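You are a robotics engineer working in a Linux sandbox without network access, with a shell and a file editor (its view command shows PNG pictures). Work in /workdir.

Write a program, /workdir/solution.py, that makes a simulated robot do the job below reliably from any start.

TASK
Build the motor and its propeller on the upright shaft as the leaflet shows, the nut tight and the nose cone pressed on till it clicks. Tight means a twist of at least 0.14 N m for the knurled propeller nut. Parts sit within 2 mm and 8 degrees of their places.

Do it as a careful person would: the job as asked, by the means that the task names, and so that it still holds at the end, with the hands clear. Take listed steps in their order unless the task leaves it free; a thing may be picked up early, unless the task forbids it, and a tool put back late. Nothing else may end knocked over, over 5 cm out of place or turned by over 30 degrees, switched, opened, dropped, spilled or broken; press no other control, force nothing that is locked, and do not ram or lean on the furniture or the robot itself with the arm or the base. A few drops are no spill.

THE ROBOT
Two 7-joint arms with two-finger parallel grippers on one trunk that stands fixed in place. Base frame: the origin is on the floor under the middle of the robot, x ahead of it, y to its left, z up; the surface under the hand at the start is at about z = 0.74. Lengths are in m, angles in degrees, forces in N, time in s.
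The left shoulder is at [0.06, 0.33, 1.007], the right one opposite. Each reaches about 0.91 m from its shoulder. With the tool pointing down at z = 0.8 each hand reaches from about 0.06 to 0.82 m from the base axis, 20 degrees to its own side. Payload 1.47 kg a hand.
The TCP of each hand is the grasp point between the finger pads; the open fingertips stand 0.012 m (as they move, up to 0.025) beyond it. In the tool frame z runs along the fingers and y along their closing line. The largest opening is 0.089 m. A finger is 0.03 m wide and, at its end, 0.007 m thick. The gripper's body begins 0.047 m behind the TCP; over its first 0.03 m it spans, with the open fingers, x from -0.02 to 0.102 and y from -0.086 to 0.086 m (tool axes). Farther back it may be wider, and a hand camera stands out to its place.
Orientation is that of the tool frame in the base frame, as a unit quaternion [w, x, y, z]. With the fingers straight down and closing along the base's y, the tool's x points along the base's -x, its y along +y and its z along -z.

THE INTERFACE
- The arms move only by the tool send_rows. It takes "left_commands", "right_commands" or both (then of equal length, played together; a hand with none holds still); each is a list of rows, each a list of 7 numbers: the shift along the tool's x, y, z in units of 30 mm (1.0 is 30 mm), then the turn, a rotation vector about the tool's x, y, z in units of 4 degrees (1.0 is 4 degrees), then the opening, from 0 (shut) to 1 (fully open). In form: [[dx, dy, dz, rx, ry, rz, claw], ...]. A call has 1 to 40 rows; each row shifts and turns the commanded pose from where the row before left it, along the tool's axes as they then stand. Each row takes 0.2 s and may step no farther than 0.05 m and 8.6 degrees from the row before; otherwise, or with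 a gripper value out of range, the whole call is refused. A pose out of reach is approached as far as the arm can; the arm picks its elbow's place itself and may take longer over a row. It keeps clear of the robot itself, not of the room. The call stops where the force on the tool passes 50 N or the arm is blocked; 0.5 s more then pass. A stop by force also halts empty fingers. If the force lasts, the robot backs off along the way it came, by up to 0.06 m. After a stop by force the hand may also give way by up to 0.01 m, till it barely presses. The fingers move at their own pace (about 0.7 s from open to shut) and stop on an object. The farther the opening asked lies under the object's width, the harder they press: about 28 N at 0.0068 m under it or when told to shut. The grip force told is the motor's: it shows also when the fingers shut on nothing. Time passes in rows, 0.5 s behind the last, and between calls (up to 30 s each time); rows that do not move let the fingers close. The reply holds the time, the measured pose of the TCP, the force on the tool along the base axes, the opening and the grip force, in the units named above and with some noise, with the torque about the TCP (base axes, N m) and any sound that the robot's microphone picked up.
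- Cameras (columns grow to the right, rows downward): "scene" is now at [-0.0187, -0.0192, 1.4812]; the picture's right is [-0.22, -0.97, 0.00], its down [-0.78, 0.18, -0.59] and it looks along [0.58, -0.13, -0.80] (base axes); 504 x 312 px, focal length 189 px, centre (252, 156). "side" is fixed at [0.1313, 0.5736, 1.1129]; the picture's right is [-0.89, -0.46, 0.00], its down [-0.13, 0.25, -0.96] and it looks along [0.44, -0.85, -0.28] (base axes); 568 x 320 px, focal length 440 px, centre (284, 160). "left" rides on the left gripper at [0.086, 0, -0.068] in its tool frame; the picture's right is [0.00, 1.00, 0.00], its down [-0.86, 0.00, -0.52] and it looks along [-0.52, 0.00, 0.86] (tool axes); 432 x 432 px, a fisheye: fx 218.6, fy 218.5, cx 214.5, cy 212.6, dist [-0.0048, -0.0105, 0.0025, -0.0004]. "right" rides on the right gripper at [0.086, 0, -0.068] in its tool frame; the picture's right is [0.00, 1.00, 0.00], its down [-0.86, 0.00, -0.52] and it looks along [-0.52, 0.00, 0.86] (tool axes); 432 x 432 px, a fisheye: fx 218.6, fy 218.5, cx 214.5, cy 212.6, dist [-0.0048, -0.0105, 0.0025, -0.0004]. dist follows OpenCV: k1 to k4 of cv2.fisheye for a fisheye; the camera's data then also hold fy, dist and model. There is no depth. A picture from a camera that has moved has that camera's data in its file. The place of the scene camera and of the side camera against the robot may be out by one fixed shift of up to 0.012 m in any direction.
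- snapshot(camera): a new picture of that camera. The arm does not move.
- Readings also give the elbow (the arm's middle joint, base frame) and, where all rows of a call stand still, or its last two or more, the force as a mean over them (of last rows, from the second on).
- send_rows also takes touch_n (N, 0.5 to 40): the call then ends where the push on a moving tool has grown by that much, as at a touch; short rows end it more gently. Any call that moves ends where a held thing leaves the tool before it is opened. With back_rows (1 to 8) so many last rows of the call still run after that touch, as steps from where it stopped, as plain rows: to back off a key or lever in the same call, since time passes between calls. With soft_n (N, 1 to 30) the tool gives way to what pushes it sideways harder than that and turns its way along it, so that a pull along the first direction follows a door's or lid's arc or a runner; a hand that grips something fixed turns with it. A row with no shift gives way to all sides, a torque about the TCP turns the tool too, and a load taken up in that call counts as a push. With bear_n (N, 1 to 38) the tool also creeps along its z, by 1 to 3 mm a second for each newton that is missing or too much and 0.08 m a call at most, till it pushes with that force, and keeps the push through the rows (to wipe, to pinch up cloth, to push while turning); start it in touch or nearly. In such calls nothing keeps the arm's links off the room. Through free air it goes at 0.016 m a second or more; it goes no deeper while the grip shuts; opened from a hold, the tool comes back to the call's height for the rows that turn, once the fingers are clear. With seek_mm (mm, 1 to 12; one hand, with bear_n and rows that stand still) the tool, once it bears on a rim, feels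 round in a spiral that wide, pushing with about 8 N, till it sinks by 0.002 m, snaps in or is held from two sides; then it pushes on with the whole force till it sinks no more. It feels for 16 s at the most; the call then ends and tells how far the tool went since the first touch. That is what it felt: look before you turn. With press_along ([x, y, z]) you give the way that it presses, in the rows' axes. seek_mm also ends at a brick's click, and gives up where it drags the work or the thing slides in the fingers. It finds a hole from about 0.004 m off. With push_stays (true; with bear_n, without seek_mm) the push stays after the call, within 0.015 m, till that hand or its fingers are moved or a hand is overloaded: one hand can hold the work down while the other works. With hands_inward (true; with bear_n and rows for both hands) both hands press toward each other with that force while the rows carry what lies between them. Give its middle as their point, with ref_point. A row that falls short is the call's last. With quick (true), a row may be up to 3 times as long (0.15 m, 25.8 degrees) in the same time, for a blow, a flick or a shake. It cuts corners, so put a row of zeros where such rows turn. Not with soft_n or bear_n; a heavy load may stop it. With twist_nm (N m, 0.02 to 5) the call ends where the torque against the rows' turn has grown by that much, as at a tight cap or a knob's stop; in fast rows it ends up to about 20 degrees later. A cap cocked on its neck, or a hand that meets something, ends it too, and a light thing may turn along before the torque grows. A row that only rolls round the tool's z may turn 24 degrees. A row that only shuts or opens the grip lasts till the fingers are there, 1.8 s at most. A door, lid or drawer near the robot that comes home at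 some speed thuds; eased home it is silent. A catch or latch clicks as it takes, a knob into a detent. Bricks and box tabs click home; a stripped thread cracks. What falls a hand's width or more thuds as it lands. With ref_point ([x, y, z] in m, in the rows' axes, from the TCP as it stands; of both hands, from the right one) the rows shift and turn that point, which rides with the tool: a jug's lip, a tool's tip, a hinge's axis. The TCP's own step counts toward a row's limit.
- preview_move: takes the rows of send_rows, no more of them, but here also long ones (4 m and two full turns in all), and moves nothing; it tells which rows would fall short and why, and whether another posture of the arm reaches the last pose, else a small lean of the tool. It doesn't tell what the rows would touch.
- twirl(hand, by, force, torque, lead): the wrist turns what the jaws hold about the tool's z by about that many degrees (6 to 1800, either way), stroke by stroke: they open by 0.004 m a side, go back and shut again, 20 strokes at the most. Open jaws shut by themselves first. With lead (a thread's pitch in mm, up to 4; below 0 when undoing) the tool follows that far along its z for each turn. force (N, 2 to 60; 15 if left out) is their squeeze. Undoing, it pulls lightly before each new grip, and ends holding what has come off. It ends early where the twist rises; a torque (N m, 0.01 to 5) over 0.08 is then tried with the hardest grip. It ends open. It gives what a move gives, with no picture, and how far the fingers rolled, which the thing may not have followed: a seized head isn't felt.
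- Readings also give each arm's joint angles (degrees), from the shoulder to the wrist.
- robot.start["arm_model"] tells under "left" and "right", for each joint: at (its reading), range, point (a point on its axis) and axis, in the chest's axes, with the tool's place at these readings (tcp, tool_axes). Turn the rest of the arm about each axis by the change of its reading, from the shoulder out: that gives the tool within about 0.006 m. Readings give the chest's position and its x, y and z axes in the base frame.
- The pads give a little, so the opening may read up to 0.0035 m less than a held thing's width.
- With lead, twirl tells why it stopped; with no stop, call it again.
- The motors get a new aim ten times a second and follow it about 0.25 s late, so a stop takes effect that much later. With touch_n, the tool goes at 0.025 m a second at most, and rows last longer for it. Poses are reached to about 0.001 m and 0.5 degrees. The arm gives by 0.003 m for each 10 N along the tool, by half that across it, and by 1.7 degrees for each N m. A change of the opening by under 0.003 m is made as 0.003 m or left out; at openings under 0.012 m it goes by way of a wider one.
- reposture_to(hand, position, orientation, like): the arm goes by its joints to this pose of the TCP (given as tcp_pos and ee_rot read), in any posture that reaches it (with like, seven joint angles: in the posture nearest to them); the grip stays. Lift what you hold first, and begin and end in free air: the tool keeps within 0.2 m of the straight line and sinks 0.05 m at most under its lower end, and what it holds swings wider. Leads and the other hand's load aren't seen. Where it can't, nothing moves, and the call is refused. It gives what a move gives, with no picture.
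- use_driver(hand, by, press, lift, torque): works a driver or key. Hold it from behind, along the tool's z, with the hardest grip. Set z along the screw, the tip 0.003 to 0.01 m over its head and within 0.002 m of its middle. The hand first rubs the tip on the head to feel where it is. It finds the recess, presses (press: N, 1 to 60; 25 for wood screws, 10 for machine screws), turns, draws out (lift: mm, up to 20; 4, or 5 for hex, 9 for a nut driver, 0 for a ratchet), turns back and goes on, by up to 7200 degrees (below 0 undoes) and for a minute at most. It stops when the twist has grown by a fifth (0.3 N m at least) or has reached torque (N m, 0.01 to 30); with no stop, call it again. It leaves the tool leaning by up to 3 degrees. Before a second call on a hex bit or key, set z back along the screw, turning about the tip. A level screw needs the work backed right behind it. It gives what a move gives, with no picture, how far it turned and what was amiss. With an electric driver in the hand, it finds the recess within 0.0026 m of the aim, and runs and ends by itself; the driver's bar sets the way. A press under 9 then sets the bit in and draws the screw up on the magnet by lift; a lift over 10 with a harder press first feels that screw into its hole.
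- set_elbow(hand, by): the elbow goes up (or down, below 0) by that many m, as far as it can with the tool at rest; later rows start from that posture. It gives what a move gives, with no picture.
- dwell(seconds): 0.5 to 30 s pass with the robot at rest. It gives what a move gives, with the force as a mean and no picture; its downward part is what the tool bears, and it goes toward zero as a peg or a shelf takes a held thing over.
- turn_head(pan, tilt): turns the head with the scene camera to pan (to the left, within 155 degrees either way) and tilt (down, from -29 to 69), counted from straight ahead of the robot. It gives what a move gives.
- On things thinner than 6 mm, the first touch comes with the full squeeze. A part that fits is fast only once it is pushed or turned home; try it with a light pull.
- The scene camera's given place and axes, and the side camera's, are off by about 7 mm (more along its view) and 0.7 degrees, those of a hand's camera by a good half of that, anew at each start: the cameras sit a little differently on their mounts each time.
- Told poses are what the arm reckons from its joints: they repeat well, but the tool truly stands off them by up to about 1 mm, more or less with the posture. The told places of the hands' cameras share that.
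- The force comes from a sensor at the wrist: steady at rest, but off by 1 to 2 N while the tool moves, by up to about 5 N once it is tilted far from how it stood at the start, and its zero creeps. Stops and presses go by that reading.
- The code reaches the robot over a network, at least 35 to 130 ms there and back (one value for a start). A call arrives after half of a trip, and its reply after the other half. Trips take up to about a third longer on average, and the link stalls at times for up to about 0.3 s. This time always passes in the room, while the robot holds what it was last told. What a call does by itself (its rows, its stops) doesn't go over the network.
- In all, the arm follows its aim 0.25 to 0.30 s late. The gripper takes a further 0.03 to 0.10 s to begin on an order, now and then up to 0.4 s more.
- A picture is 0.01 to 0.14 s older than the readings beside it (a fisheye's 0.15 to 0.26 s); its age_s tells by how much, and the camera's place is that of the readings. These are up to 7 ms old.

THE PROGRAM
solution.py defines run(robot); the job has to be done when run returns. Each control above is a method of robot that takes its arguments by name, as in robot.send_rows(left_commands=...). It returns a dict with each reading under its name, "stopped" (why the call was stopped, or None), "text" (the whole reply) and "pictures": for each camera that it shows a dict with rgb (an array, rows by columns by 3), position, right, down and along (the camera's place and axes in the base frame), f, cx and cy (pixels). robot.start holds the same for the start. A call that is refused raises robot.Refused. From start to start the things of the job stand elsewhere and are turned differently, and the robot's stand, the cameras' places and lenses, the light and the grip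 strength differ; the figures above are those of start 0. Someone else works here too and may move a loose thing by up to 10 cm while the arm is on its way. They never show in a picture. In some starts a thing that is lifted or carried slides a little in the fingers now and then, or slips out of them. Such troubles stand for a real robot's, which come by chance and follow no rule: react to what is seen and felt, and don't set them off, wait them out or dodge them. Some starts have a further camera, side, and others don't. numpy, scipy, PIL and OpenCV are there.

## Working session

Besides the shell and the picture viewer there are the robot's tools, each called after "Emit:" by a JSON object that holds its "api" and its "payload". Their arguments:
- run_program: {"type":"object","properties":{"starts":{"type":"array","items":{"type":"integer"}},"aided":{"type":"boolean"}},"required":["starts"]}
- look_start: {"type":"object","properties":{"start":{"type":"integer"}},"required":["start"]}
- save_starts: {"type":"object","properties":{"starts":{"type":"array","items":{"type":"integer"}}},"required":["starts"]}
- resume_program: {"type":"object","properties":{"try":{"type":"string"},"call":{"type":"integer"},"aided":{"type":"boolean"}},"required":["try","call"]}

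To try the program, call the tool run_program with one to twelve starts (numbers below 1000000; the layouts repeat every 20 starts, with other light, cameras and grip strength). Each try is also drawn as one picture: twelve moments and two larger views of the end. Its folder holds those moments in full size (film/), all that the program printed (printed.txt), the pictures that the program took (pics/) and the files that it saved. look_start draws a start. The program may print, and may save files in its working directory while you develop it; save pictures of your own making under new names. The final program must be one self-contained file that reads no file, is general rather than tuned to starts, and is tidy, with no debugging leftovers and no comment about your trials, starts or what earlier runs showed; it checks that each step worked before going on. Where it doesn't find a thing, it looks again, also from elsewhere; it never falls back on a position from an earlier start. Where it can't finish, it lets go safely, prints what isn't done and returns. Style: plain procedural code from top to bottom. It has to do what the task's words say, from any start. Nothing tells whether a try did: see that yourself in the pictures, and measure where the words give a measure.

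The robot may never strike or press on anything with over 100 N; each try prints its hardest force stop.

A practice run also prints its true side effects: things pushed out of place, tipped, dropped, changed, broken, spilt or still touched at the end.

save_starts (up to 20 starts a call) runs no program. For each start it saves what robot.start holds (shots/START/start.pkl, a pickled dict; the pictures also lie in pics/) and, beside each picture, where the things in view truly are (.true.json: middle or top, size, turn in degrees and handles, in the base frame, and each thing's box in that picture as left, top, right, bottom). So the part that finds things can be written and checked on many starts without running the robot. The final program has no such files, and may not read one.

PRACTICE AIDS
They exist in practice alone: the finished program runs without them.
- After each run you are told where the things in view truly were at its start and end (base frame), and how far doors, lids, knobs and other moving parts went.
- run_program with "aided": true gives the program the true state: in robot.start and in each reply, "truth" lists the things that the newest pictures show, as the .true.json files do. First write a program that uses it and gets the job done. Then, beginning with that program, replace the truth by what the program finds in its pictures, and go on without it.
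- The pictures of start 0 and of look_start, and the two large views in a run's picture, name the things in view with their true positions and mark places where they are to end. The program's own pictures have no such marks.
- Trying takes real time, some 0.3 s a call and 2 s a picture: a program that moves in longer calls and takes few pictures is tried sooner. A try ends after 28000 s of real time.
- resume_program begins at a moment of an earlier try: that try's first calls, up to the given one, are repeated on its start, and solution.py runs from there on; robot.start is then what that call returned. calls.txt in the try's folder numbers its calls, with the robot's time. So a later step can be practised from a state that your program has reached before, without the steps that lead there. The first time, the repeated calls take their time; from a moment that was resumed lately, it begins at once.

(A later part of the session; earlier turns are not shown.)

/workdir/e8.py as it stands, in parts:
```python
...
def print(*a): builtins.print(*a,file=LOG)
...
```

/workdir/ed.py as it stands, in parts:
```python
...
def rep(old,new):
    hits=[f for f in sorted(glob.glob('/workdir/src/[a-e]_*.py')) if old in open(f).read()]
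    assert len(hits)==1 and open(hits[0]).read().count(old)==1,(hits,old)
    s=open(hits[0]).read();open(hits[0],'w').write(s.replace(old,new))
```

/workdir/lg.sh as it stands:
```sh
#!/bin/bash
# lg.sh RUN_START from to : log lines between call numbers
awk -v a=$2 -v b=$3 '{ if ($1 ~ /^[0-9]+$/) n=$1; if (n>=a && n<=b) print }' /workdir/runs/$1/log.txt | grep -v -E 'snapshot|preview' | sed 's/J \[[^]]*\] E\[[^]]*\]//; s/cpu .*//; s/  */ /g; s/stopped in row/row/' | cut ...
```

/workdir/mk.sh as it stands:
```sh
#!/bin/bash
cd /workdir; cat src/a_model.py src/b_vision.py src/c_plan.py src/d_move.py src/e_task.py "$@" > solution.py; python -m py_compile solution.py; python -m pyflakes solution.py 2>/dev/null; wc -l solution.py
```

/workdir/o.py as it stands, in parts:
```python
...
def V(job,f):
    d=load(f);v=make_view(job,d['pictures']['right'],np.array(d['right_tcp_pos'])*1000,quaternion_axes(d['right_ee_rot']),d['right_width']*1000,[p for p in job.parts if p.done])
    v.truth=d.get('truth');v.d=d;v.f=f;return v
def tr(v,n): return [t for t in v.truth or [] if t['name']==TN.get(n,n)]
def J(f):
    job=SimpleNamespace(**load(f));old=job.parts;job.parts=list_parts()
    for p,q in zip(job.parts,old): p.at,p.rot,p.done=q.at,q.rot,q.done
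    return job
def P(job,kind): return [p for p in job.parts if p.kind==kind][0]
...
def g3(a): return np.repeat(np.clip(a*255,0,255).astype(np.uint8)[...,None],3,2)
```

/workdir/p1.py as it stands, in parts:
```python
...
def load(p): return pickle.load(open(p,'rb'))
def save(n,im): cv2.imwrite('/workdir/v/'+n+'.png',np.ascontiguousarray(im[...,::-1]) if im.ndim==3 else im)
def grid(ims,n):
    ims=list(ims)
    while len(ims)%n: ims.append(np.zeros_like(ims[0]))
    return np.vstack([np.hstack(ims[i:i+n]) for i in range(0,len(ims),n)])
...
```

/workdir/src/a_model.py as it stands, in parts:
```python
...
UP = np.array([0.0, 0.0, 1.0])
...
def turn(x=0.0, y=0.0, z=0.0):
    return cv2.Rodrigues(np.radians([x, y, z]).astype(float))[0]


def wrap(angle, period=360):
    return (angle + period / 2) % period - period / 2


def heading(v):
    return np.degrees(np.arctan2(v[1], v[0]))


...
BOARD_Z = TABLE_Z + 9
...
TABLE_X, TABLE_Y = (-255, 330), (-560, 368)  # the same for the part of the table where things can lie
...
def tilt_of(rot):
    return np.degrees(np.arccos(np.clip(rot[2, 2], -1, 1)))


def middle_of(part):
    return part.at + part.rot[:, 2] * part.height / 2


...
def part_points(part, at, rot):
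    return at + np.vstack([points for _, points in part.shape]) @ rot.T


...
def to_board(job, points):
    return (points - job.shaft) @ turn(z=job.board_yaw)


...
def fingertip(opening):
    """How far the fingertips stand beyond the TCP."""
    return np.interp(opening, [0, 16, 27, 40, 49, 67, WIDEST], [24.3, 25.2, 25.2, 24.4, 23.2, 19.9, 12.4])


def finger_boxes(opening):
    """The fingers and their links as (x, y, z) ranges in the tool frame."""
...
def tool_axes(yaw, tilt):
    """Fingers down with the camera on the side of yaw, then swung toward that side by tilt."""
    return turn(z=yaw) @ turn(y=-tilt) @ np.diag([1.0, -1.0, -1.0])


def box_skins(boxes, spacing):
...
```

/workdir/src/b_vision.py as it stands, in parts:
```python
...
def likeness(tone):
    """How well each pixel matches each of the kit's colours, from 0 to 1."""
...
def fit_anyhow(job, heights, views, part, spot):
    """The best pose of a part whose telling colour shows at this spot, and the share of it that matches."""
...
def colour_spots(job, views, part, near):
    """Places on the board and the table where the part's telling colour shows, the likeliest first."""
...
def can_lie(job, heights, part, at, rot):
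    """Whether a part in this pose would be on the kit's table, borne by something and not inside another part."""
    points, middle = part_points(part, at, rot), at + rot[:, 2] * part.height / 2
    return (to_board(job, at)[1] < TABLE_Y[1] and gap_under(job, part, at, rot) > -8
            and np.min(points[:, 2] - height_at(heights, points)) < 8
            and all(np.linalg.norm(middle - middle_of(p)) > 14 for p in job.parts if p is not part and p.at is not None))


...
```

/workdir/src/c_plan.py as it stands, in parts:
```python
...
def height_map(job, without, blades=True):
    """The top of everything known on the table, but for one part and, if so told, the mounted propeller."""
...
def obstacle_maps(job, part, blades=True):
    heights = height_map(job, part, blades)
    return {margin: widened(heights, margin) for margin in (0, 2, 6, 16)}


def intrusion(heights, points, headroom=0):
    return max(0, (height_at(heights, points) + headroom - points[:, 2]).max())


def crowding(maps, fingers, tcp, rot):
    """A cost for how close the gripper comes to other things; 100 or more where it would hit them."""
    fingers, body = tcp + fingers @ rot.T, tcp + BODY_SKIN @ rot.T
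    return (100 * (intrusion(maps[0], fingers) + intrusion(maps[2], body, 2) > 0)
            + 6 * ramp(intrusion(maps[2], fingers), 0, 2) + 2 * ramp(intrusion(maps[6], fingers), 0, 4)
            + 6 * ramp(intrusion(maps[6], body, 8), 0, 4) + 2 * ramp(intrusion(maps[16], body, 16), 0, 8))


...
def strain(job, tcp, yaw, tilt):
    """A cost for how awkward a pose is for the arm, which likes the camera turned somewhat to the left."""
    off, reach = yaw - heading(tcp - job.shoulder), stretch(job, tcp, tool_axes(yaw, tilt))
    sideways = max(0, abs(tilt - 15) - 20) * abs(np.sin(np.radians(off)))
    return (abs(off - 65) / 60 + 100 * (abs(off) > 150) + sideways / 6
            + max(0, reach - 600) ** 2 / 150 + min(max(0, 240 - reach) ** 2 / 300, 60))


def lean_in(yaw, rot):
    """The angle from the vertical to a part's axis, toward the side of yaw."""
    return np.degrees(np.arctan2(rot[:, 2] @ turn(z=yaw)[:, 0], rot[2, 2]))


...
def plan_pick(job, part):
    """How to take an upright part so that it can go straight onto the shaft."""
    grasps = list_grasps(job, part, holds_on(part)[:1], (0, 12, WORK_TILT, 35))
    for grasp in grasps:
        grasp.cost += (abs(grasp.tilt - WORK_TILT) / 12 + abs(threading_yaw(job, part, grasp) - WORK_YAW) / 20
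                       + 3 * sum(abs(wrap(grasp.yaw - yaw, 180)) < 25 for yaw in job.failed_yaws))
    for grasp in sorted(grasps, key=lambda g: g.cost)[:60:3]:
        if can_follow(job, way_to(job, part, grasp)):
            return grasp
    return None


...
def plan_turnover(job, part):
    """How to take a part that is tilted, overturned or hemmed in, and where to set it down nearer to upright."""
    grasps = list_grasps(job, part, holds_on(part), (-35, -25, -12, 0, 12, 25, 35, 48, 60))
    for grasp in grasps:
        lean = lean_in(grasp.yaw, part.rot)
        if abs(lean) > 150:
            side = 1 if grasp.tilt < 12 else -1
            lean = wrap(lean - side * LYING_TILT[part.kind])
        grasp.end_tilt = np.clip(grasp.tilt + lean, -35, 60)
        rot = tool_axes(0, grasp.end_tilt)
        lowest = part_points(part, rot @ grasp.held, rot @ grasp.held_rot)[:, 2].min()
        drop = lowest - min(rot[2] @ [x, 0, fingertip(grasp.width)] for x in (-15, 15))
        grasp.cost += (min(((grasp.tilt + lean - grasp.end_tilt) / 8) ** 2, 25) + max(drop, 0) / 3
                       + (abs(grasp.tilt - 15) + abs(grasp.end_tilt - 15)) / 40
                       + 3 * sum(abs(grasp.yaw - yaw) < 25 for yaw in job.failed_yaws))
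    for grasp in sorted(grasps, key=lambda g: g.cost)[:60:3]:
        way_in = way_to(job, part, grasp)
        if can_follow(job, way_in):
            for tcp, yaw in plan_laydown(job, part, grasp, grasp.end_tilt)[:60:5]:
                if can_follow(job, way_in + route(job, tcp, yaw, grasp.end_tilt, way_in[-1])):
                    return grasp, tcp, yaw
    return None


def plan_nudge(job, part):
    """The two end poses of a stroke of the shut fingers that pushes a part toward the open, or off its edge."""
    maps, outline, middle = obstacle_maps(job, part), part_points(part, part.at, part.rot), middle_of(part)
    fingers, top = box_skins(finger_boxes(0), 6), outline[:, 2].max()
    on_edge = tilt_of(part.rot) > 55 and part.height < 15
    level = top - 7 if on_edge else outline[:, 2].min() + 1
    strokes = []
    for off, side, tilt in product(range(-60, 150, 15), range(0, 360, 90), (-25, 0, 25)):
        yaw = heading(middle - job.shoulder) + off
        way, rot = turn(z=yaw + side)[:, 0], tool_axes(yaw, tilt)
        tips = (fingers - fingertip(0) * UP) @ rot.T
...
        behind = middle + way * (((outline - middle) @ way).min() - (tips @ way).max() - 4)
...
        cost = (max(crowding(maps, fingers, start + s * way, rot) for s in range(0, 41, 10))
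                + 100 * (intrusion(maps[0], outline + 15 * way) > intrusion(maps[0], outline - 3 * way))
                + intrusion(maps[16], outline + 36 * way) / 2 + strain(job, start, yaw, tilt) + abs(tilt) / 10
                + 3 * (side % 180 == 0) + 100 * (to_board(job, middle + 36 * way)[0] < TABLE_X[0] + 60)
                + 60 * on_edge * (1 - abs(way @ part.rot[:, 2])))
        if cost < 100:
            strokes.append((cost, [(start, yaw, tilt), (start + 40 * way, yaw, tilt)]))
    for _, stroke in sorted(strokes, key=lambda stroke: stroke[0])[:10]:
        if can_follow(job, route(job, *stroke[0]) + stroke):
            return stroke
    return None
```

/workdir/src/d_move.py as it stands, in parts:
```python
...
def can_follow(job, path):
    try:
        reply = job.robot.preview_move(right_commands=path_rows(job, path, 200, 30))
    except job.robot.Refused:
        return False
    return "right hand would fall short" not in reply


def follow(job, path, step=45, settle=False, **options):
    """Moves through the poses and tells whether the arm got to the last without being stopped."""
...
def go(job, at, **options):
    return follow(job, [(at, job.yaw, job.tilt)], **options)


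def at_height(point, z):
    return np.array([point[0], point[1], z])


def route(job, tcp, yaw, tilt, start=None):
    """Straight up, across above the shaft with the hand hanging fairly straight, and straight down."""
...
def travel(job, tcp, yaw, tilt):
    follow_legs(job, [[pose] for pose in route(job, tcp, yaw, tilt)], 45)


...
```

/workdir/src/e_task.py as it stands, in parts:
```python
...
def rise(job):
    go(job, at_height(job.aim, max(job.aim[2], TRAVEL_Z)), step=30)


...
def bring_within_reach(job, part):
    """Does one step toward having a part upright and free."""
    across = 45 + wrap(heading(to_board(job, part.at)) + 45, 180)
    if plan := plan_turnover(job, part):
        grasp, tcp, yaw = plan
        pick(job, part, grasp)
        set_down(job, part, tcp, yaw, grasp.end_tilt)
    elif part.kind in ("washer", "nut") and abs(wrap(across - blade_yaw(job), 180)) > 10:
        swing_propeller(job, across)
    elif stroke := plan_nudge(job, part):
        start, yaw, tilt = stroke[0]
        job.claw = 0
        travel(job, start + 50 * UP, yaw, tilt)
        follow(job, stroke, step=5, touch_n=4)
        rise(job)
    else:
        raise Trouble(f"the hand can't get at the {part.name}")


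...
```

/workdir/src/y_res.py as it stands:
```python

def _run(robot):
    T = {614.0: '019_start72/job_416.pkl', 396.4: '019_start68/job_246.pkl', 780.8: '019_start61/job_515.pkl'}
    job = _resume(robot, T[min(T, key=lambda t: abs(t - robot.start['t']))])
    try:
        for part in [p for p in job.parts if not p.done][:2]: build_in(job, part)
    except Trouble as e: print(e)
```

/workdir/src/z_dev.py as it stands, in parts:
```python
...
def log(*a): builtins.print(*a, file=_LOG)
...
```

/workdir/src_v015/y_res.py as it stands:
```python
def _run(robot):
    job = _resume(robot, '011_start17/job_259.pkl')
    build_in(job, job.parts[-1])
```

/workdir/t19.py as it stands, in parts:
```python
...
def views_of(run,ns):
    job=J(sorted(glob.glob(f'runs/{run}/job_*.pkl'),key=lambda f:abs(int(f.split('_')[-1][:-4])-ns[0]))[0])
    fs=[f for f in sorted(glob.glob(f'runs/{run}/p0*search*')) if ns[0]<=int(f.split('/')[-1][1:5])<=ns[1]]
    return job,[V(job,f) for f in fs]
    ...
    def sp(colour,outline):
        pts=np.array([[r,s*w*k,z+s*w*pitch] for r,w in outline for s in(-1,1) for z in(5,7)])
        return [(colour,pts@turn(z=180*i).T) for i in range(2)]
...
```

```bash
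cd /workdir && for r in 020_start72 022_start61; do ./lg.sh $r 0 62 210 | grep -v -E '^[0-9]+ (search|swing)|confirm|fit_anyhow'| head -32; echo; done
```

```text
== propeller
 * spot_part propeller [ 360.6 -269.5 759.7] tilt 75 hd 5 T[ 361 -274 761]/75 
 * plan_turnover None 
 * plan_nudge [(array([ 328. , -267.5, 789.2]), np.float64(86.38289898346248), 0), (array([ 367.9, -270. , 789.2]), np.float64(86.38289898346248), 0)] 
8 build_in 623.2 [ 327.2 -267.9 929. ] y86 t0 F [-0.1, -0.2, -0.1] w0.0 T[ 361 -274 761]/75 
9 build_in 624.6 [ 328. -267.6 839.4] y87 t-0 F [0.2, 0.3, -0.2] w0.0 T[ 361 -274 761]/75 
10 build_in touc 628.8 [ 352.6 -269. 789. ] y86 t0 F [0.3, -0.2, 1.4] w0.0 T[ 367 -274 761]/101 row 18: TOUCH
11 build_in 630.4 [ 352. -268.6 928.4] y86 t0 F [0.4, -0.1, -0.3] w0.0 T[ 367 -273 761]/105 
 * spot_part propeller [ 368.7 -274.2 759.8] tilt 75 hd -175 T[ 367 -273 761]/105 
 * plan_turnover None 
 * plan_nudge [(array([ 427.4, -257.9, 793.3]), np.float64(115.24648880081185), 25), (array([ 391.3, -274.9, 793.3]), np.float64(115.24648880081185), 25)] 
19 build_in 641.7 [ 427.5 -257.6 929.3] y115 t25 F [-0.5, 0.2, 0.2] w0.0 T[ 367 -273 761]/105 
20 build_in 643.1 [ 427.2 -257.9 843.3] y115 t25 F [-0.5, 0.3, 0.5] w0.0 T[ 367 -273 761]/105 
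21 build_in touc 647.5 [ 390.9 -274.7 793.7] y115 t25 F [-0.9, 0.6, 0.3] w0.0 T[ 367 -273 761]/105 
22 build_in 649.2 [ 391.3 -275. 929.7] y115 t25 F [-0.8, 0.2, 0.4] w0.0 T[ 367 -273 761]/105 
 * spot_part propeller [ 368.2 -274.1 759.4] tilt 75 hd -176 T[ 367 -273 761]/105 
 * plan_turnover None 
 * plan_nudge [(array([ 427.7, -257.4, 792.9]), np.float64(115.27674890314032), 25), (array([ 391.5, -274.5, 792.9]), np.float64(115.27674890314032), 25)] 
30 build_in 661.5 [ 427.5 -257.7 929.2] y115 t25 F [-0.3, 0.6, 0.1] w0.0 T[ 367 -273 761]/105 
31 build_in 663.0 [ 427.5 -257.5 842.4] y115 t25 F [-0.6, 0.2, -0.2] w0.0 T[ 367 -273 761]/105 
32 build_in touc 667.4 [ 392.5 -274.5 792.9] y115 t25 F [-0.2, 0.4, 0.2] w0.0 T[ 367 -273 761]/105 
33 build_in 669.0 [ 392.3 -274.5 929.7] y115 t25 F [-0.4, 0.3, 0.1] w0.0 T[ 367 -273 761]/105 
 * spot_part propeller [ 368.3 -272.7 760.1] tilt 75 hd -175 T[ 367 -273 761]/105 
 * plan_turnover None 
 * plan_nudge [(array([ 307.1, -338.6, 793.6]), np.float64(130.53043771509323), 25), (array([ 337.5, -312.6, 793.6]), np.float64(130.53043771509323), 25)] 
41 build_in 681.7 [ 306.7 -338.6 928.9] y131 t25 F [-0.3, 0.4, -0.2] w0.0 T[ 367 -273 761]/105 
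42 build_in 683.2 [ 306.9 -339.4 843.4] y131 t25 F [-0.5, 0.3, 0.2] w0.0 T[ 367 -273 761]/105 
43 build_in touc 687.6 [ 337.4 -313.3 793.6] y131 t25 F [-0.7, 0.4, -0.4] w0.0 T[ 367 -273 761]/105 
44 build_in 689.3 [ 337.7 -313.5 929.2] y131 t25 F [-0.7, 0.5, -0.2] w0.0 T[ 367 -273 761]/105 
 * spot_part propeller [ 368.7 -272.6 760.1] tilt 75 hd -175 T[ 367 -273 761]/105 
 * plan_turnover None 
 * plan_nudge [(array([ 307.1, -338.8, 793.6]), np.float64(130.53489558128638), 25), (array([ 337.5, -312.8, 793.6]), np.float64(130.53489558128638), 25)] 

== washer
 * spot_part washer [ 573.1 -180.3 762.5] tilt 0 hd 0 T[ 573 -180 764]/180 
 * spot_part washer [ 572.9 -179.6 762.5] tilt 0 hd 0 T[ 573 -180 764]/180 
 * plan_pick None 
 * plan_turnover None 
 * spot_part washer [ 572.6 -180.4 762.5] tilt 0 hd 0 T[ 573 -180 764]/180 
 * plan_pick None 
 * plan_turnover None 
 * plan_nudge [(array([ 594.1, -172.7, 790.4]), np.float64(136.26592796377872), 25), (array([ 566.4, -201.6, 790.4]), np.float64(136.26592796377872), 25)] 
42 build_in 832.0 [ 613.1 -241.4 929.1] y76 t25 F [-0.1, -1.1, 0.1] w0.0 T[ 573 -180 764]/180 
43 build_in 834.3 [ 594.4 -172.7 929.6] y136 t25 F [-1.2, -0.7, 0.6] w0.0 T[ 573 -180 764]/180 
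44 build_in 835.7 [ 594.3 -172. 840.2] y136 t25 F [-0.8, -0.8, 0.3] w0.0 T[ 573 -180 764]/180 
45 build_in touc 839.0 [ 590.3 -176.7 791.5] y136 t25 F [-0.8, -1.3, 0.4] w0.0 T[ 573 -180 764]/180 row 13: TOUCH
46 build_in 840.6 [ 589.7 -175.9 927.8] y136 t25 F [-1.0, -1.2, 0.0] w0.0 T[ 573 -180 764]/180 
 * spot_part washer [ 572.5 -179.5 762.5] tilt 0 hd 0 T[ 573 -180 764]/180 
 * plan_pick None 
 * plan_turnover None 
 * plan_nudge [(array([ 594.1, -171.8, 790.4]), np.float64(136.3567974638545), 25), (array([ 566.5, -200.7, 790.4]), np.float64(136.3567974638545), 25)] 
59 build_in 856.6 [ 613. -241.6 929. ] y76 t25 F [0.1, -0.6, 0.8] w0.0 T[ 573 -180 764]/180 
60 build_in 859.1 [ 594.6 -172. 929.8] y136 t25 F [-1.1, -1.1, 0.6] w0.0 T[ 573 -180 764]/180 
61 build_in 860.5 [ 593.6 -171.5 840.4] y136 t25 F [-0.6, -0.7, 0.3] w0.0 T[ 573 -180 764]/180 
62 build_in touc 864.0 [ 591. -175. 791.4] y136 t25 F [-1.1, -1.8, 2.0] w0.0 T[ 573 -180 764]/180 row 14: TOUCH
```

```bash
cd /workdir && grep -n "DISC_Z" src/*.py | cut -c1-170; python - <<'E'
import json,glob
for t in json.load(open(glob.glob('shots/0/**/*right*.true.json',recursive=True)[0])):
    if 'stand' in str(t.get('name')): print(t)
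E
grep -h -o -E "T\[[^]]*\]/(0|180) " runs/01[679]*/log.txt | head -0; for r in 016 017 019; do python sd.py $r; done | grep -E "hub|backplate|spacer|washer|nut " | cut -c1-110
```

```text
src/a_model.py:68:PEG_Z = DISC_Z = BOARD_Z + 12
src/a_model.py:159:    return np.where(np.hypot(x, y) < DISC_RADIUS, DISC_Z, np.where(on_board, BOARD_Z, TABLE_Z))
src/b_vision.py:289:    warmth = sample(view, view.tone, job.shaft + UP * DISC_Z + radii[:, None, None] * outward)[..., 2]
src/e_task.py:14:    job.grey = np.median(sample(overview, overview.rgb, (job.shaft + ring(45, DISC_Z, 90))[None])[0], axis=0)
## 016_start60 Stopped: the spacer was not found. Not done: spacer, bell, drive hub, 
   spacer 179-359 turn, pick:where it was, plan_turnover:at the spacerx3, DROP, T[531 -14 755]/90, plan_turnov
## 016_start63 Stopped: the hand can't get at the washer. Not done: washer, nut, nose
   spacer 273-504 DROP, T[579 -19 751]/0, search:was not foundx3, plan_turnover:at the spacer, search:was not 
   drive hub 530-545 DROP
   washer 587-674 DROP, T[ 570 -229 750]/0, plan_turnover:at the washerx9
## 016_start72 Stopped: the hand can't get at the drive hub. Not done: drive hub, bac
   drive hub 221-319 seat:on the shaft, plan_turnover:the drive hubx9
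## 017_start60 Stopped: the washer is no longer where it was. Not done: washer, nut, 
   drive hub 283-340 DROP, T[ 507 -191 768]/180
   washer 380-726 DROP, T[ 523 -228 750]/0, turn, pick:where it was, turn, pick:where it was, turn, pick:where
   spacer 151-209 DROP, T[578 -19 751]/0
   drive hub 236-290 DROP, T[ 581 -222 754]/0
   backplate 292-340 DROP, T[ 537 -210 765]/0
   washer 393-408 DROP
   nut 410-482 DROP, T[ 582 -190 770]/0
   spacer 135-151 DROP
## 017_start70 Stopped: the washer was not gripped properly. Not done: washer, nut, n
   spacer 117-172 DROP, T[656 18 751]/0
   drive hub 260-314 DROP, T[ 637 -285 754]/0
   washer 354-902 DROP, T[ 577 -235 772]/90, turn, pick:where it was, turn, pick:where it was, turn, pick:wher
   spacer 153-207 DROP, T[476 -63 751]/0
   drive hub 234-346 DROP, T[ 507 -315 759]/35, thread:onto the shaft
   backplate 348-397 DROP, seat:on the shaft, T[ 510 -294 751]/0
   washer 460-720 DROP, T[ 480 -279 750]/180, noplan, swing, turn, pick:where it was, turn, pick:where it was,
   nut 721-873 SLIP@thread, T[ 496 -394 756]/0, noplan, swing, noplan, swing
## 017_start74 Stopped: the hand can't get at the backplate. Not done: backplate, pro
   spacer 178-248 DROP, T[643 -15 751]/0
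   backplate 333-446 DROP, seat:on the shaft, T[ 511 -233 760]/27, turn, pick:not gripped properly, noplanx8
   spacer 187-203 DROP
   backplate 280-333 DROP, seat:on the shaft, T[ 476 -248 751]/0
   washer 384-474 DROP, T[ 556 -272 756]/48, turn
   nut 476-509 DROP
## 019_start61 Stopped: the hand can't get at the washer. Not done: washer, nut, nose
   drive hub 331-388 DROP, T[ 565 -194 768]/0
   backplate 390-441 DROP, T[ 553 -273 751]/180
   washer 497-654 DROP, seat:on the shaft, T[ 573 -180 764]/180, noplan, swing, noplanx8
   spacer 116-132 DROP
## 019_start72 Stopped: the propeller was not found. Not done: propeller, washer, nutTraceback (most recent call last):
  File "<stdin>", line 3, in <module>
AttributeError: 'str' object has no attribute 'get'
```

```bash
cd /workdir && python - <<'E'
from ed import rep
rep('''PEG_Z = DISC_Z = BOARD_Z + 12
''','''PEG_Z = BOARD_Z + 12
DISC_Z = BOARD_Z + 14
''')
rep('''job.shaft + UP * DISC_Z + radii''','''job.shaft + UP * (DISC_Z - 2) + radii''')
s=open('src/c_plan.py').read()
i=s.index('def plan_nudge')
s=s[:i]+'''def plan_nudge(job, part):
    """The two end poses of a stroke of the shut fingers that pushes a part toward the open, or off its edge."""
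    maps, outline, middle = obstacle_maps(job, part), part_points(part, part.at, part.rot), middle_of(part)
    core = outline[np.linalg.norm(outline - middle, axis=1) < 45]
    fingers, top = box_skins(finger_boxes(0), 6), core[:, 2].max()
    on_edge = tilt_of(part.rot) > 55 and part.height < 15
    level = top - 7 if on_edge else core[:, 2].min() + 1
    strokes = []
    for off, side, tilt in product(range(-60, 150, 15), range(0, 360, 90), (-25, 0, 25)):
        yaw = heading(middle - job.shoulder) + off
        way, rot = turn(z=yaw + side)[:, 0], tool_axes(yaw, tilt)
        tips = (fingers - fingertip(0) * UP) @ rot.T
        tips = tips[tips[:, 2] < tips[:, 2].min() + top - level]
        behind = middle + way * (((core - middle) @ way).min() - np.ptp(tips @ way) / 2 - 4) - tips.mean(0)
        start = at_height(behind, level - tips[:, 2].min()) - fingertip(0) * rot[:, 2]
        cost = (max(crowding(maps, fingers, start + s * way, rot) for s in range(0, 41, 10))
                + 100 * (intrusion(maps[0], outline + 15 * way) > intrusion(maps[0], outline - 3 * way))
                + intrusion(maps[16], outline + 36 * way) / 2 + strain(job, start, yaw, tilt) + abs(tilt) / 10
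                + 3 * (side % 180 == 0) + 100 * (to_board(job, middle + 36 * way)[0] < TABLE_X[0] + 60)
                + 60 * on_edge * (1 - abs(way @ part.rot[:, 2])) + 6 * times_tried(job, yaw + side))
        if cost < 100:
            strokes.append((cost, [(start, yaw, tilt), (start + 40 * way + 8 * on_edge * UP, yaw, tilt)]))
    for _, stroke in sorted(strokes, key=lambda stroke: stroke[0])[:10]:
        if can_follow(job, route(job, *stroke[0]) + stroke):
            return stroke
    return None
'''
open('src/c_plan.py','w').write(s)
rep('''                       + 3 * sum(abs(wrap(grasp.yaw - yaw, 180)) < 25 for yaw in job.failed_yaws))''','''                       + 3 * times_tried(job, grasp.yaw, 180))''')
rep('''                       + (abs(grasp.tilt - 15) + abs(grasp.end_tilt - 15)) / 40
                       + 3 * sum(abs(grasp.yaw - yaw) < 25 for yaw in job.failed_yaws))''','''                       + (abs(grasp.tilt - 15) + abs(grasp.end_tilt - 15)) / 40 + 3 * times_tried(job, grasp.yaw))''')
rep('''def lean_in(yaw, rot):''','''def times_tried(job, yaw, period=360):
    """How often the present part has been tackled in vain in about this direction."""
    return sum(abs(wrap(yaw - tried, period)) < 25 for tried in job.failed_yaws)


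def lean_in(yaw, rot):''')
rep('''        start, yaw, tilt = stroke[0]
        job.claw = 0
        travel(job, start + 50 * UP, yaw, tilt)
        follow(job, stroke, step=5, touch_n=4)
        rise(job)
''','''        (start, yaw, tilt), (end, _, _) = stroke
        job.failed_yaws.append(heading(end - start))
        job.claw = 0
        travel(job, start + 50 * UP, yaw, tilt)
        if go(job, start, step=5, touch_n=4):
            go(job, end, step=4, touch_n=7)
        rise(job)
''')
E
./mk.sh src/z_dev.py src/y_res.py
```

```text
1516 solution.py
```

Emit:
{"api": "resume_program", "payload": {"try": "019_start72", "call": 415, "aided": true}}

```text
start 72: the program ran to its end; ended at 1156 s after 375 calls; force stops 0; side effects: none; picture: runs/023_start72/film.png
truly, at the start (base frame, m): ball bearing middle [0.515, -0.07, 0.764], turned -90.0 degrees; cross mount middle [0.324, 0.103, 0.763], turned 111.0 degrees; copper stator middle [0.367, -0.062, 0.759], turned 64.0 degrees; ball bearing middle [0.515, -0.01, 0.764], turned -90.0 degrees; brass spacer middle [0.515, 0.05, 0.763], turned -90.0 degrees; motor bell middle [0.451, 0.0, 0.764], turned 25.0 degrees; blue drive hub middle [0.515, -0.33, 0.766], turned -90.0 degrees; spinner backplate middle [0.435, -0.355, 0.763], turned -90.0 degrees; black propeller middle [0.355, -0.38, 0.767], turned -90.0 degrees; white washer middle [0.515, -0.39, 0.762], turned -90.0 degrees; knurled propeller nut middle [0.515, -0.45, 0.768], turned -90.0 degrees; green nose cone middle [0.399, -0.437, 0.766], turned -34.0 degrees; motor stand middle [0.44, -0.2, 0.81], turned -90.0 degrees; motor kit board middle [0.43, -0.2, 0.752], turned -90.0 degrees; motor leaflet middle [0.707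, -0.174, 0.873], turned -94.0 degrees; yellow cloth middle [0.442, 0.26, 0.758], its own corners [[0.366, 0.37, 0.745], [0.356, 0.191, 0.745], [0.52, 0.176, 0.76], [0.515, 0.346, 0.745]], 38% lying open
truly, at the end (base frame, m): cross mount middle [0.44, -0.199, 0.791], turned 89.0 degrees; motor bell middle [0.44, -0.2, 0.801], turned 14.0 degrees; blue drive hub middle [0.44, -0.2, 0.82], turned -57.0 degrees; spinner backplate middle [0.44, -0.2, 0.827], turned -69.0 degrees; black propeller middle [0.44, -0.2, 0.835], turned -91.0 degrees; white washer middle [0.44, -0.2, 0.843], turned -65.0 degrees; knurled propeller nut middle [0.515, -0.45, 0.768], turned -90.0 degrees; green nose cone middle [0.399, -0.437, 0.766], turned -34.0 degrees; motor stand middle [0.44, -0.2, 0.81], turned -90.0 degrees; motor kit board middle [0.43, -0.2, 0.752], turned -90.0 degrees; motor leaflet middle [0.707, -0.174, 0.873], turned -94.0 degrees; pad carton middle [0.39, 0.391, 0.767], turned -90.0 degrees; oil bottle middle [0.463, 0.391, 0.777], turned -90.0 degrees; yellow cloth middle [0.442, 0.26, 0.758], its own corners [[0.366, 0.37, 0.745], [0.356, 0.191, 0.745], [0.52, 0.176, 0.76], [0.515, 0.346, 0.745]], 38% lying open; cork block middle [0.538, 0.391, 0.764], turned -90.0 degrees; green wash tray middle [0.538, 0.3, 0.748], turned -90.0 degrees
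```

Emit:
{"api": "resume_program", "payload": {"try": "019_start61", "call": 514, "aided": true}}

```text
start 61: the program ran to its end; ended at 1080 s after 239 calls; force stops 0; side effects: none; picture: runs/024_start61/film.png
truly, at the start (base frame, m): cross mount middle [0.452, 0.066, 0.763], turned -175.0 degrees; copper stator middle [0.599, 0.186, 0.758], turned -176.0 degrees; motor bell middle [0.386, -0.061, 0.762], turned 45.0 degrees; blue drive hub middle [0.615, -0.28, 0.766], turned -90.0 degrees; spinner backplate middle [0.535, -0.305, 0.763], turned -90.0 degrees; black propeller middle [0.455, -0.33, 0.767], turned -90.0 degrees; white washer middle [0.615, -0.34, 0.762], turned -90.0 degrees; knurled propeller nut middle [0.615, -0.4, 0.768], turned -90.0 degrees; green nose cone middle [0.637, -0.148, 0.766], turned 155.0 degrees; motor stand middle [0.54, -0.15, 0.81], turned -90.0 degrees; motor kit board middle [0.53, -0.15, 0.752], turned -90.0 degrees; yellow cloth middle [0.542, 0.31, 0.758], its own corners [[0.465, 0.42, 0.745], [0.456, 0.241, 0.745], [0.62, 0.227, 0.76], [0.615, 0.396, 0.745]], 38% lying open
truly, at the end (base frame, m): cross mount middle [0.54, -0.15, 0.791], turned 179.0 degrees; motor bell middle [0.54, -0.15, 0.801], turned 134.0 degrees; spinner backplate middle [0.541, -0.15, 0.828], turned 91.0 degrees; black propeller middle [0.541, -0.15, 0.836], turned -133.0 degrees; white washer middle [0.698, 0.048, 0.741], turned -115.0 degrees; knurled propeller nut middle [0.615, -0.4, 0.768], turned -90.0 degrees; green nose cone middle [0.637, -0.148, 0.766], turned 155.0 degrees; motor leaflet middle [0.838, -0.184, 0.873], turned -99.0 degrees; motor stand middle [0.54, -0.15, 0.81],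 turned -90.0 degrees; blue cloth middle [0.734, 0.316, 0.762], its own corners [[0.634, 0.346, 0.745], [0.67, 0.23, 0.745], [0.824, 0.241, 0.781], [0.759, 0.407, 0.745]], 32% lying open; motor kit board middle [0.53, -0.15, 0.752], turned -90.0 degrees; pad carton middle [0.49, 0.441, 0.767], turned -90.0 degrees; yellow cloth middle [0.542, 0.31, 0.758], its own corners [[0.465, 0.42, 0.745], [0.456, 0.241, 0.745], [0.62, 0.227, 0.76], [0.615, 0.396, 0.745]], 38% lying open; green wash tray middle [0.638, 0.35, 0.748], turned -90.0 degrees; oil bottle middle [0.563, 0.441, 0.777], turned -90.0 degrees; cleaner bottle middle [0.788, 0.441, 0.796], turned -90.0 degrees
the washer is no longer where it was
```

```bash
cd /workdir && for r in 023_start72 024_start61; do ./lg.sh $r 0 400 170 | grep -E 'spot_part|TROUBLE|build_in touc|plan_pick|plan_turnover c|left the|pick touc|confirm False'| sed 's/F \[[^]]*\]//' | uniq | head -44; echo; done
```

```text
 * spot_part propeller [ 360.8 -269.7 758.7] tilt 75 hd 5 T[ 361 -274 761]/75 
10 build_in touc 627.9 [ 340.3 -268.1 787.7] y86 t-0  w0.0 T[ 361 -274 761]/75 
11 build_in touc 630.7 [ 381.7 -270.6 795.7] y86 t-0  w0.0 T[ 376 -273 760]/145 
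 * spot_part propeller none 
 * confirm False -0.21 nose cone [ 399.7 -437.2 766. ] tilt 0 hd 0 T[ 399 -437 766]/0 
 * spot_part nose cone none 
 * spot_part propeller none 
 * spot_part nose cone [ 399.2 -437. 766. ] tilt 0 hd 0 T[ 399 -437 766]/0 
 ! TROUBLE search the propeller was not found
 * confirm False -0.12 nose cone [ 399.1 -436.7 766. ] tilt 0 hd 0 T[ 399 -437 766]/0 
 * spot_part nose cone none 
 * spot_part propeller none 
 * spot_part nose cone [ 398.5 -437.1 766. ] tilt 0 hd 0 T[ 399 -437 766]/0 
 * spot_part propeller none 
 ! TROUBLE search the propeller was not found
 * confirm False -0.07 nose cone [ 399.1 -436.7 766. ] tilt 0 hd 0 T[ 399 -437 766]/0 
 * spot_part nose cone none 
 * spot_part nose cone [ 399.5 -437. 766. ] tilt 0 hd 0 T[ 399 -437 766]/0 
 * spot_part propeller [ 377.5 -271.9 760.8] tilt 0 hd 0 T[ 376 -273 760]/145 
 * plan_pick cost 3.1 yaw 97 tilt 35 open 38 held [-6. -0. 25.2] gr True end 
250 pick touc 976.9 [ 375.1 -282.1 777.8] y97 t35  w38.0 T[ 376 -273 760]/145 
 ! TROUBLE pick the propeller was not gripped properly
 * spot_part propeller [ 375.4 -271.9 761.1] tilt 0 hd 0 T[ 374 -273 760]/149 
 * plan_pick cost 6.0 yaw 97 tilt 35 open 38 held [-6. -0. 25.2] gr False end 
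267 pick touc 1000.3 [ 373.9 -282.2 779.5] y98 t35  w38.0 T[ 374 -273 760]/149 
 ! TROUBLE pick the propeller was not gripped properly
 * spot_part propeller none 
 * confirm False -0.02 nose cone [ 398.9 -436.4 766. ] tilt 0 hd 0 T[ 399 -437 766]/0 
 * spot_part nose cone none 
 * spot_part propeller [ 372.9 -273.6 755. ] tilt 0 hd 0 T[ 373 -273 759]/153 
 * plan_pick cost 9.1 yaw 98 tilt 35 open 38 held [-12.7 -0. 27.7] gr True end 
326 pick touc 1084.8 [ 371.2 -279.1 777.5] y98 t35  w38.0 T[ 373 -273 759]/153 
 ! TROUBLE pick the propeller was not gripped properly
 * spot_part propeller [ 372.5 -272.2 755. ] tilt 0 hd 0 T[ 372 -273 755]/180 
 * plan_pick cost 12.2 yaw 98 tilt 25 open 38 held [-7.9 0. 29.3] gr True end 
343 pick touc 1106.2 [ 373.8 -277.4 778.5] y99 t25  w37.5 T[ 372 -273 755]/180 
 * plan_pick cost 3.0 yaw 61 tilt 25 open 35 held [ 0.8 -0. 23.4] gr False end 
361 pick touc 1133.7 [ 510.3 -398.7 781.3] y61 t25  w34.5 T[ 515 -390 762]/0 

 * spot_part washer [ 572.9 -179.6 764.5] tilt 0 hd 0 T[ 573 -180 764]/180 
 * spot_part washer [ 572.8 -179.7 764.5] tilt 0 hd 0 T[ 573 -180 764]/180 
 * plan_pick None 
 * spot_part washer [ 572.6 -179.6 764.5] tilt 0 hd 0 T[ 573 -180 764]/180 
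 * plan_pick cost 21.3 yaw 138 tilt 0 open 35 held [ 0. 0. 25.9] gr True end 
46 pick touc 839.5 [ 572.8 -180.1 787.6] y137 t0  w35.2 
 ! TROUBLE seat the washer is not on the shaft
 * spot_part washer none 
 * spot_part washer [697.6 48.5 741.5] tilt 0 hd 0 T[698 48 741]/180 
 * plan_pick cost 23.9 yaw 31 tilt 12 open 35 held [-11.3 0. 26.7] gr True end 
 * confirm False -0.57 washer [697.6 48.5 741.5] tilt 0 hd 0 T[698 48 741]/180 
 ! TROUBLE pick the washer is no longer where it was
 * spot_part washer [697.7 48.5 741.5] tilt 0 hd 0 T[698 48 741]/180 
 * plan_pick cost 23.9 yaw 35 tilt 12 open 35 held [-11.3 -0. 26.7] gr True end 
 * confirm False -0.75 washer [697.7 48.5 741.5] tilt 0 hd 0 T[698 48 741]/180 
 ! TROUBLE pick the washer is no longer where it was
 * spot_part washer [697.7 48.6 741.5] tilt 0 hd 0 T[698 48 741]/180 
 * plan_pick cost 24.0 yaw 42 tilt 12 open 35 held [-11.3 -0. 26.7] gr True end 
 * confirm False -0.88 washer [697.7 48.6 741.5] tilt 0 hd 0 T[698 48 741]/180 
 ! TROUBLE pick the washer is no longer where it was
 * spot_part washer [697.7 48.6 741.5] tilt 0 hd 0 T[698 48 741]/180 
 * plan_pick cost 24.0 yaw 38 tilt 12 open 35 held [-11.3 -0. 26.7] gr True end 
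 * confirm False -0.84 washer [697.7 48.6 741.5] tilt 0 hd 0 T[698 48 741]/180 
 ! TROUBLE pick the washer is no longer where it was
 * spot_part washer [697.9 49. 741.5] tilt 0 hd 0 T[698 48 741]/180 
 * plan_pick cost 24.1 yaw 30 tilt 12 open 35 held [-11.3 0. 26.7] gr True end 
 * confirm False -0.38 washer [697.9 49. 741.5] tilt 0 hd 0 T[698 48 741]/180 
 ! TROUBLE pick the washer is no longer where it was
 * spot_part washer [697.8 48.5 741.5] tilt 0 hd 0 T[698 48 741]/180 
 * plan_pick cost 24.0 yaw 32 tilt 12 open 35 held [-11.3 0. 26.7] gr True end 
 * confirm False -0.29 washer [697.8 48.5 741.5] tilt 0 hd 0 T[698 48 741]/180 
 ! TROUBLE pick the washer is no longer where it was
 * spot_part washer [697.7 48.7 741.5] tilt 0 hd 0 T[698 48 741]/180 
 * plan_pick cost 24.0 yaw 32 tilt 12 open 35 held [-11.3 0. 26.7] gr True end 
 * confirm False -0.51 washer [697.7 48.7 741.5] tilt 0 hd 0 T[698 48 741]/180 
 ! TROUBLE pick the washer is no longer where it was
 * spot_part washer [697.7 48.6 741.5] tilt 0 hd 0 T[698 48 741]/180 
 * plan_pick cost 24.0 yaw 29 tilt 12 open 35 held [-11.3 -0. 26.7] gr True end 
 * confirm False -0.34 washer [697.7 48.6 741.5] tilt 0 hd 0 T[698 48 741]/180 
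 ! TROUBLE pick the washer is no longer where it was
 ! TROUBLE build_in the washer is no longer where it was
```

```bash
cd /workdir && ./lg.sh 024_start61 42 62 170 | head -30; python - <<'E'
from o import *
job=J('runs/024_start61/job.pkl')
fs=sorted(glob.glob('runs/024_start61/p0*pick*'))
ims=[]
for f in fs[1:3]:
    v=V(job,f);ims+=[v.rgb.astype(np.uint8),g3(likeness(v.tone)['white'])]
save('a',grid(ims,4))
E
```

```text
42 pick 832.8 [ 614. -240.5 928.5] y76 t25 F [0.0, -1.2, 0.5] w88.8 T[ 573 -180 764]/180 
43 pick 835.6 [ 572.5 -178.4 929.5] y137 t0 F [0.4, -0.4, 0.3] w88.8 T[ 573 -180 764]/180 
44 pick 837.2 [ 573. -178.7 808. ] y138 t-0 F [0.1, -0.3, 0.4] w35.2 T[ 573 -180 764]/180 
46 pick touc 839.5 [ 572.8 -180.1 787.6] y137 t0 F [0.1, -0.6, 1.1] w35.2 
47 pick 841.1 [ 572.9 -179.5 788.2] y137 t0 F [1.1, 1.1, 1.7] w18.4 
48 pick 842.5 [ 572.5 -180.1 802.1] y138 t0 F [0.4, -0.4, 0.1] w18.4 
49 thread 846.5 [ 540.3 -149.5 908.5] y90 t-0 F [0.7, -0.2, 0.3] w18.4 
50 thread 848.0 [ 540.6 -149.4 903.2] y90 t-0 F [0.5, -0.5, 0.2] w18.4 
 * check_hold [ 0.1 -2.2 878. ] -30 
52 thread 849.1 [ 539.9 -147. 901. ] y90 t-0 F [0.5, -0.2, 0.4] w18.4 T[ 540 -146 881]/164 
53 thread touc 850.8 [ 540.1 -146.6 889.2] y90 t0 F [1.2, -0.5, 0.7] w5.6 T[611 29 759]/96 heard: thud | row 6: TOUCH
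54 thread 852.2 [ 540.1 -146.6 889.2] y90 t0 F [0.8, -0.6, 0.0] w30.7 T[698 48 741]/180 
55 feel_top 853.9 [ 540.2 -151. 904.3] y90 t35 F [-1.0, -2.0, 0.0] w30.7 T[698 48 741]/180 
56 feel_top 855.5 [ 540.4 -150.9 904.8] y90 t35 F [-0.7, -1.7, 0.9] w8.0 T[698 48 741]/180 
57 feel_top touc 859.9 [ 540.4 -150.6 870.4] y90 t35 F [-2.0, -1.6, 4.9] w8.0 T[698 48 741]/180 
 * feel_top -inf 
58 seat 860.7 [ 540. -150.8 876.1] y90 t35 F [-0.4, -1.7, 0.6] w8.0 T[698 48 741]/180 
59 seat 862.1 [ 540. -150.7 876.2] y90 t35 F [-0.4, -1.6, 0.6] w30.7 T[698 48 741]/180 
60 seat 863.3 [ 540.6 -150.8 929.8] y90 t35 F [-0.7, -1.4, 0.7] w30.7 T[698 48 741]/180 
 ! TROUBLE seat the washer is not on the shaft
61 let_go 864.1 [ 540.5 -150.9 929.1] y90 t35 F [-0.6, -1.5, 0.6] w30.7 T[698 48 741]/180 
62 build_in 865.5 [ 540.1 -149.3 929.1] y90 t25 F [-0.4, -1.2, 0.7] w88.8 T[698 48 741]/180 
```

View /workdir/v/a.png

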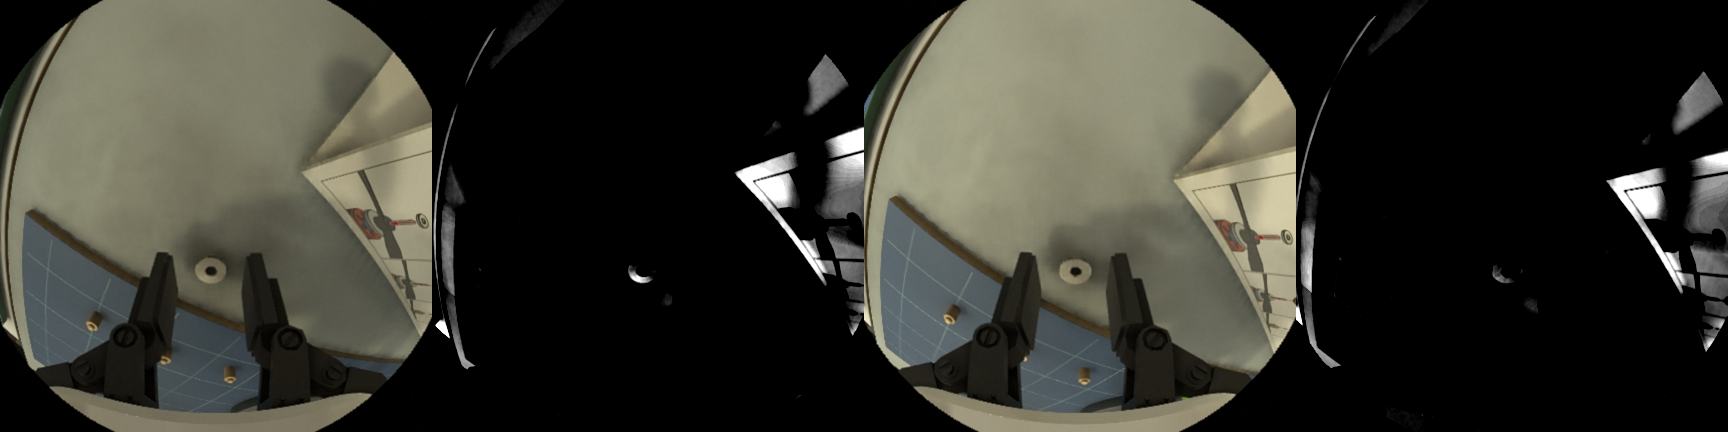

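```bash
cd /workdir && python - <<'E'
import glob,re,collections
C=collections.Counter()
for f in glob.glob('runs/01[34579]*/log.txt'):
    for sec in open(f).read().split('\n== ')[1:]:
        for m in re.finditer(r'plan_pick cost ([\d.]+) yaw \S+ tilt (\d+)',sec):
            if m[2]!='25': C[sec.split('\n')[0],m[2]]+=1
            else: C['all25']+=1
print(C)
E
python - <<'E'
import sys;sys.path.insert(0,'/workdir');import os;os.chdir('/workdir')
from t19 import *
o.resting_turns=rt
for run,ns in (('023_start72',(12,19)),('023_start72',(20,32)),('019_start72',(400,406)),('019_start72',(416,422)),('019_start68',(270,276)),('019_start61',(455,470))):
    job,views=views_of(run,ns);p=P(job,'propeller');T=[t for v in views for t in tr(v,'propeller')][-1]
    print(run,len(views),T['centre'],T['tilt'])
    for rolls in ((0,75,-75),(0,35,-35,75,-75)):
        o.resting_turns=lambda p:[turn(z=yaw)@turn(x=r) for yaw in range(0,360,10) for r in rolls]
        t=time.time();h=height_map(job,p,False);sp=colour_spots(job,views,p,None)
        r=[fit_anyhow(job,h,views,p,s) for s in sp[:3]]
        print('  ',len(sp),[(round(float(s),2),(a+6*R[:,2]).round(),round(tilt_of(R)),bool(can_lie(job,h,p,a,R))) for s,a,R in r],round(time.time()-t,1))
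E
```

```text
Counter({'all25': 485, ('cross mount', '12'): 4, ('washer', '0'): 4, ('spacer', '0'): 4, ('backplate', '0'): 3, ('drive hub', '35'): 2, ('upper bearing', '0'): 1, ('spacer', '12'): 1, ('cross mount', '35'): 1, ('lower bearing', '0'): 1, ('propeller', '35'): 1, ('nose cone', '12'): 1, ('backplate', '35'): 1})
023_start72 3 [0.376, -0.273, 0.76] 145
   2 [(0.66, array([ 377., -272.,  755.]), 0, False), (0.64, array([ 377., -273.,  755.]), 0, False)] 3.7
   2 [(0.65, array([ 377., -272.,  760.]), 35, True), (0.68, array([ 377., -273.,  760.]), 35, True)] 5.5
023_start72 6 [0.376, -0.273, 0.76] 145
   2 [(0.57, array([ 377., -274.,  755.]), 0, False), (0.65, array([ 377., -272.,  755.]), 0, False)] 4.4
   2 [(0.66, array([ 377., -275.,  759.]), 35, True), (0.65, array([ 377., -272.,  755.]), 0, False)] 7.7
019_start72 3 [0.363, -0.274, 0.762] 60
   2 [(0.51, array([ 363., -273.,  761.]), 75, True), (-0.02, array([ 168., -154.,  785.]), 0, False)] 3.8
   2 [(0.51, array([ 363., -273.,  761.]), 75, True), (-0.02, array([ 168., -154.,  785.]), 0, False)] 5.1
019_start72 3 [0.361, -0.274, 0.761] 75
   1 [(0.34, array([ 361., -270.,  760.]), 75, True)] 1.7
   1 [(0.34, array([ 361., -270.,  760.]), 75, True)] 2.6
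019_start68 3 [0.502, -0.213, 0.769] 180
   3 [(0.66, array([ 502., -213.,  769.]), 0, True), (0.62, array([ 503., -214.,  769.]), 0, True), (0.73, array([ 503., -215.,  769.]), 0, True)] 3.9
   3 [(0.68, array([ 502., -213.,  769.]), 0, True), (0.62, array([ 503., -214.,  769.]), 0, True), (0.66, array([ 503., -213.,  769.]), 0, True)] 6.1
019_start61 7 [0.472, -0.301, 0.757] 13
   2 [(0.47, array([ 472., -301.,  755.]), 0, True), (0.36, array([ 473., -300.,  755.]), 0, True)] 4.1
   2 [(0.47, array([ 472., -301.,  755.]), 0, True), (0.36, array([ 473., -300.,  755.]), 0, True)] 6.3
```

```bash
cd /workdir && python - <<'E'
import glob,re
for f in sorted(glob.glob('runs/01[34579]*/log.txt')):
    for sec in open(f).read().split('\n== ')[1:]:
        for m in re.finditer(r'plan_pick cost ([\d.]+) yaw \S+ tilt (\d+)',sec):
            if m[2] in('0','12'):
                rest=sec[m.end():].split('plan_pick')[0]
                print(f[5:16],sec.split('\n')[0],m[1],m[2],'holds',[re.sub(' +',' ',x) for x in re.findall(r'check_hold (\[[^]]*\])',rest)][:4],re.findall(r'TROUBLE (.*)',rest)[:1])
E
```

```text
013_start28 cross mount 1.7 12 holds [] []
013_start33 spacer 4.2 12 holds [] []
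015_start48 cross mount 1.8 12 holds [] []
017_start63 spacer 6.6 0 holds ['[ 0.2 -0.7 878.4]', '[ 0.3 -1.1 868.7]'] []
017_start68 cross mount 1.7 12 holds ['[ 0.2 -0.9 878.3]'] []
017_start70 spacer 7.8 0 holds ['[ 0.2 -0.5 878.4]'] []
017_start70 washer 13.1 0 holds [] ['pick the washer is no longer where it was']
017_start70 washer 10.7 0 holds [] ['pick the washer is no longer where it was']
017_start72 spacer 6.6 0 holds ['[ -0.5 -1.1 878.4]'] []
017_start72 backplate 6.4 0 holds ['[ 0. 0.5 878.8]'] []
017_start72 washer 12.6 0 holds ['[ -0.8 -1.6 877.6]', '[ 0.1 -1.6 866.8]'] []
017_start72 nose cone 3.9 12 holds ['[ -0.1 0.4 878. ]', '[ 0.3 0.2 868.6]'] []
017_start74 spacer 7.7 0 holds ['[ -0.7 -0.2 877.9]'] []
019_start60 backplate 8.6 0 holds ['[ -0.3 -0.2 878.4]', '[ 0. 0.6 869.6]'] []
019_start60 washer 10.4 0 holds ['[ -0. -3.6 878.3]', '[ 0.2 -0.1 868. ]'] []
019_start61 upper bearing 4.3 0 holds ['[ 0. -0.1 877.8]', '[ 0.1 0.3 869.3]'] []
019_start61 backplate 6.4 0 holds ['[ -0.1 0.8 877.2]', '[ 0.3 0.5 869.8]'] []
019_start68 cross mount 1.7 12 holds ['[ -0.2 -0.6 877.8]'] []
019_start72 lower bearing 4.2 0 holds ['[ 0.1 -0.8 878.2]'] []
```

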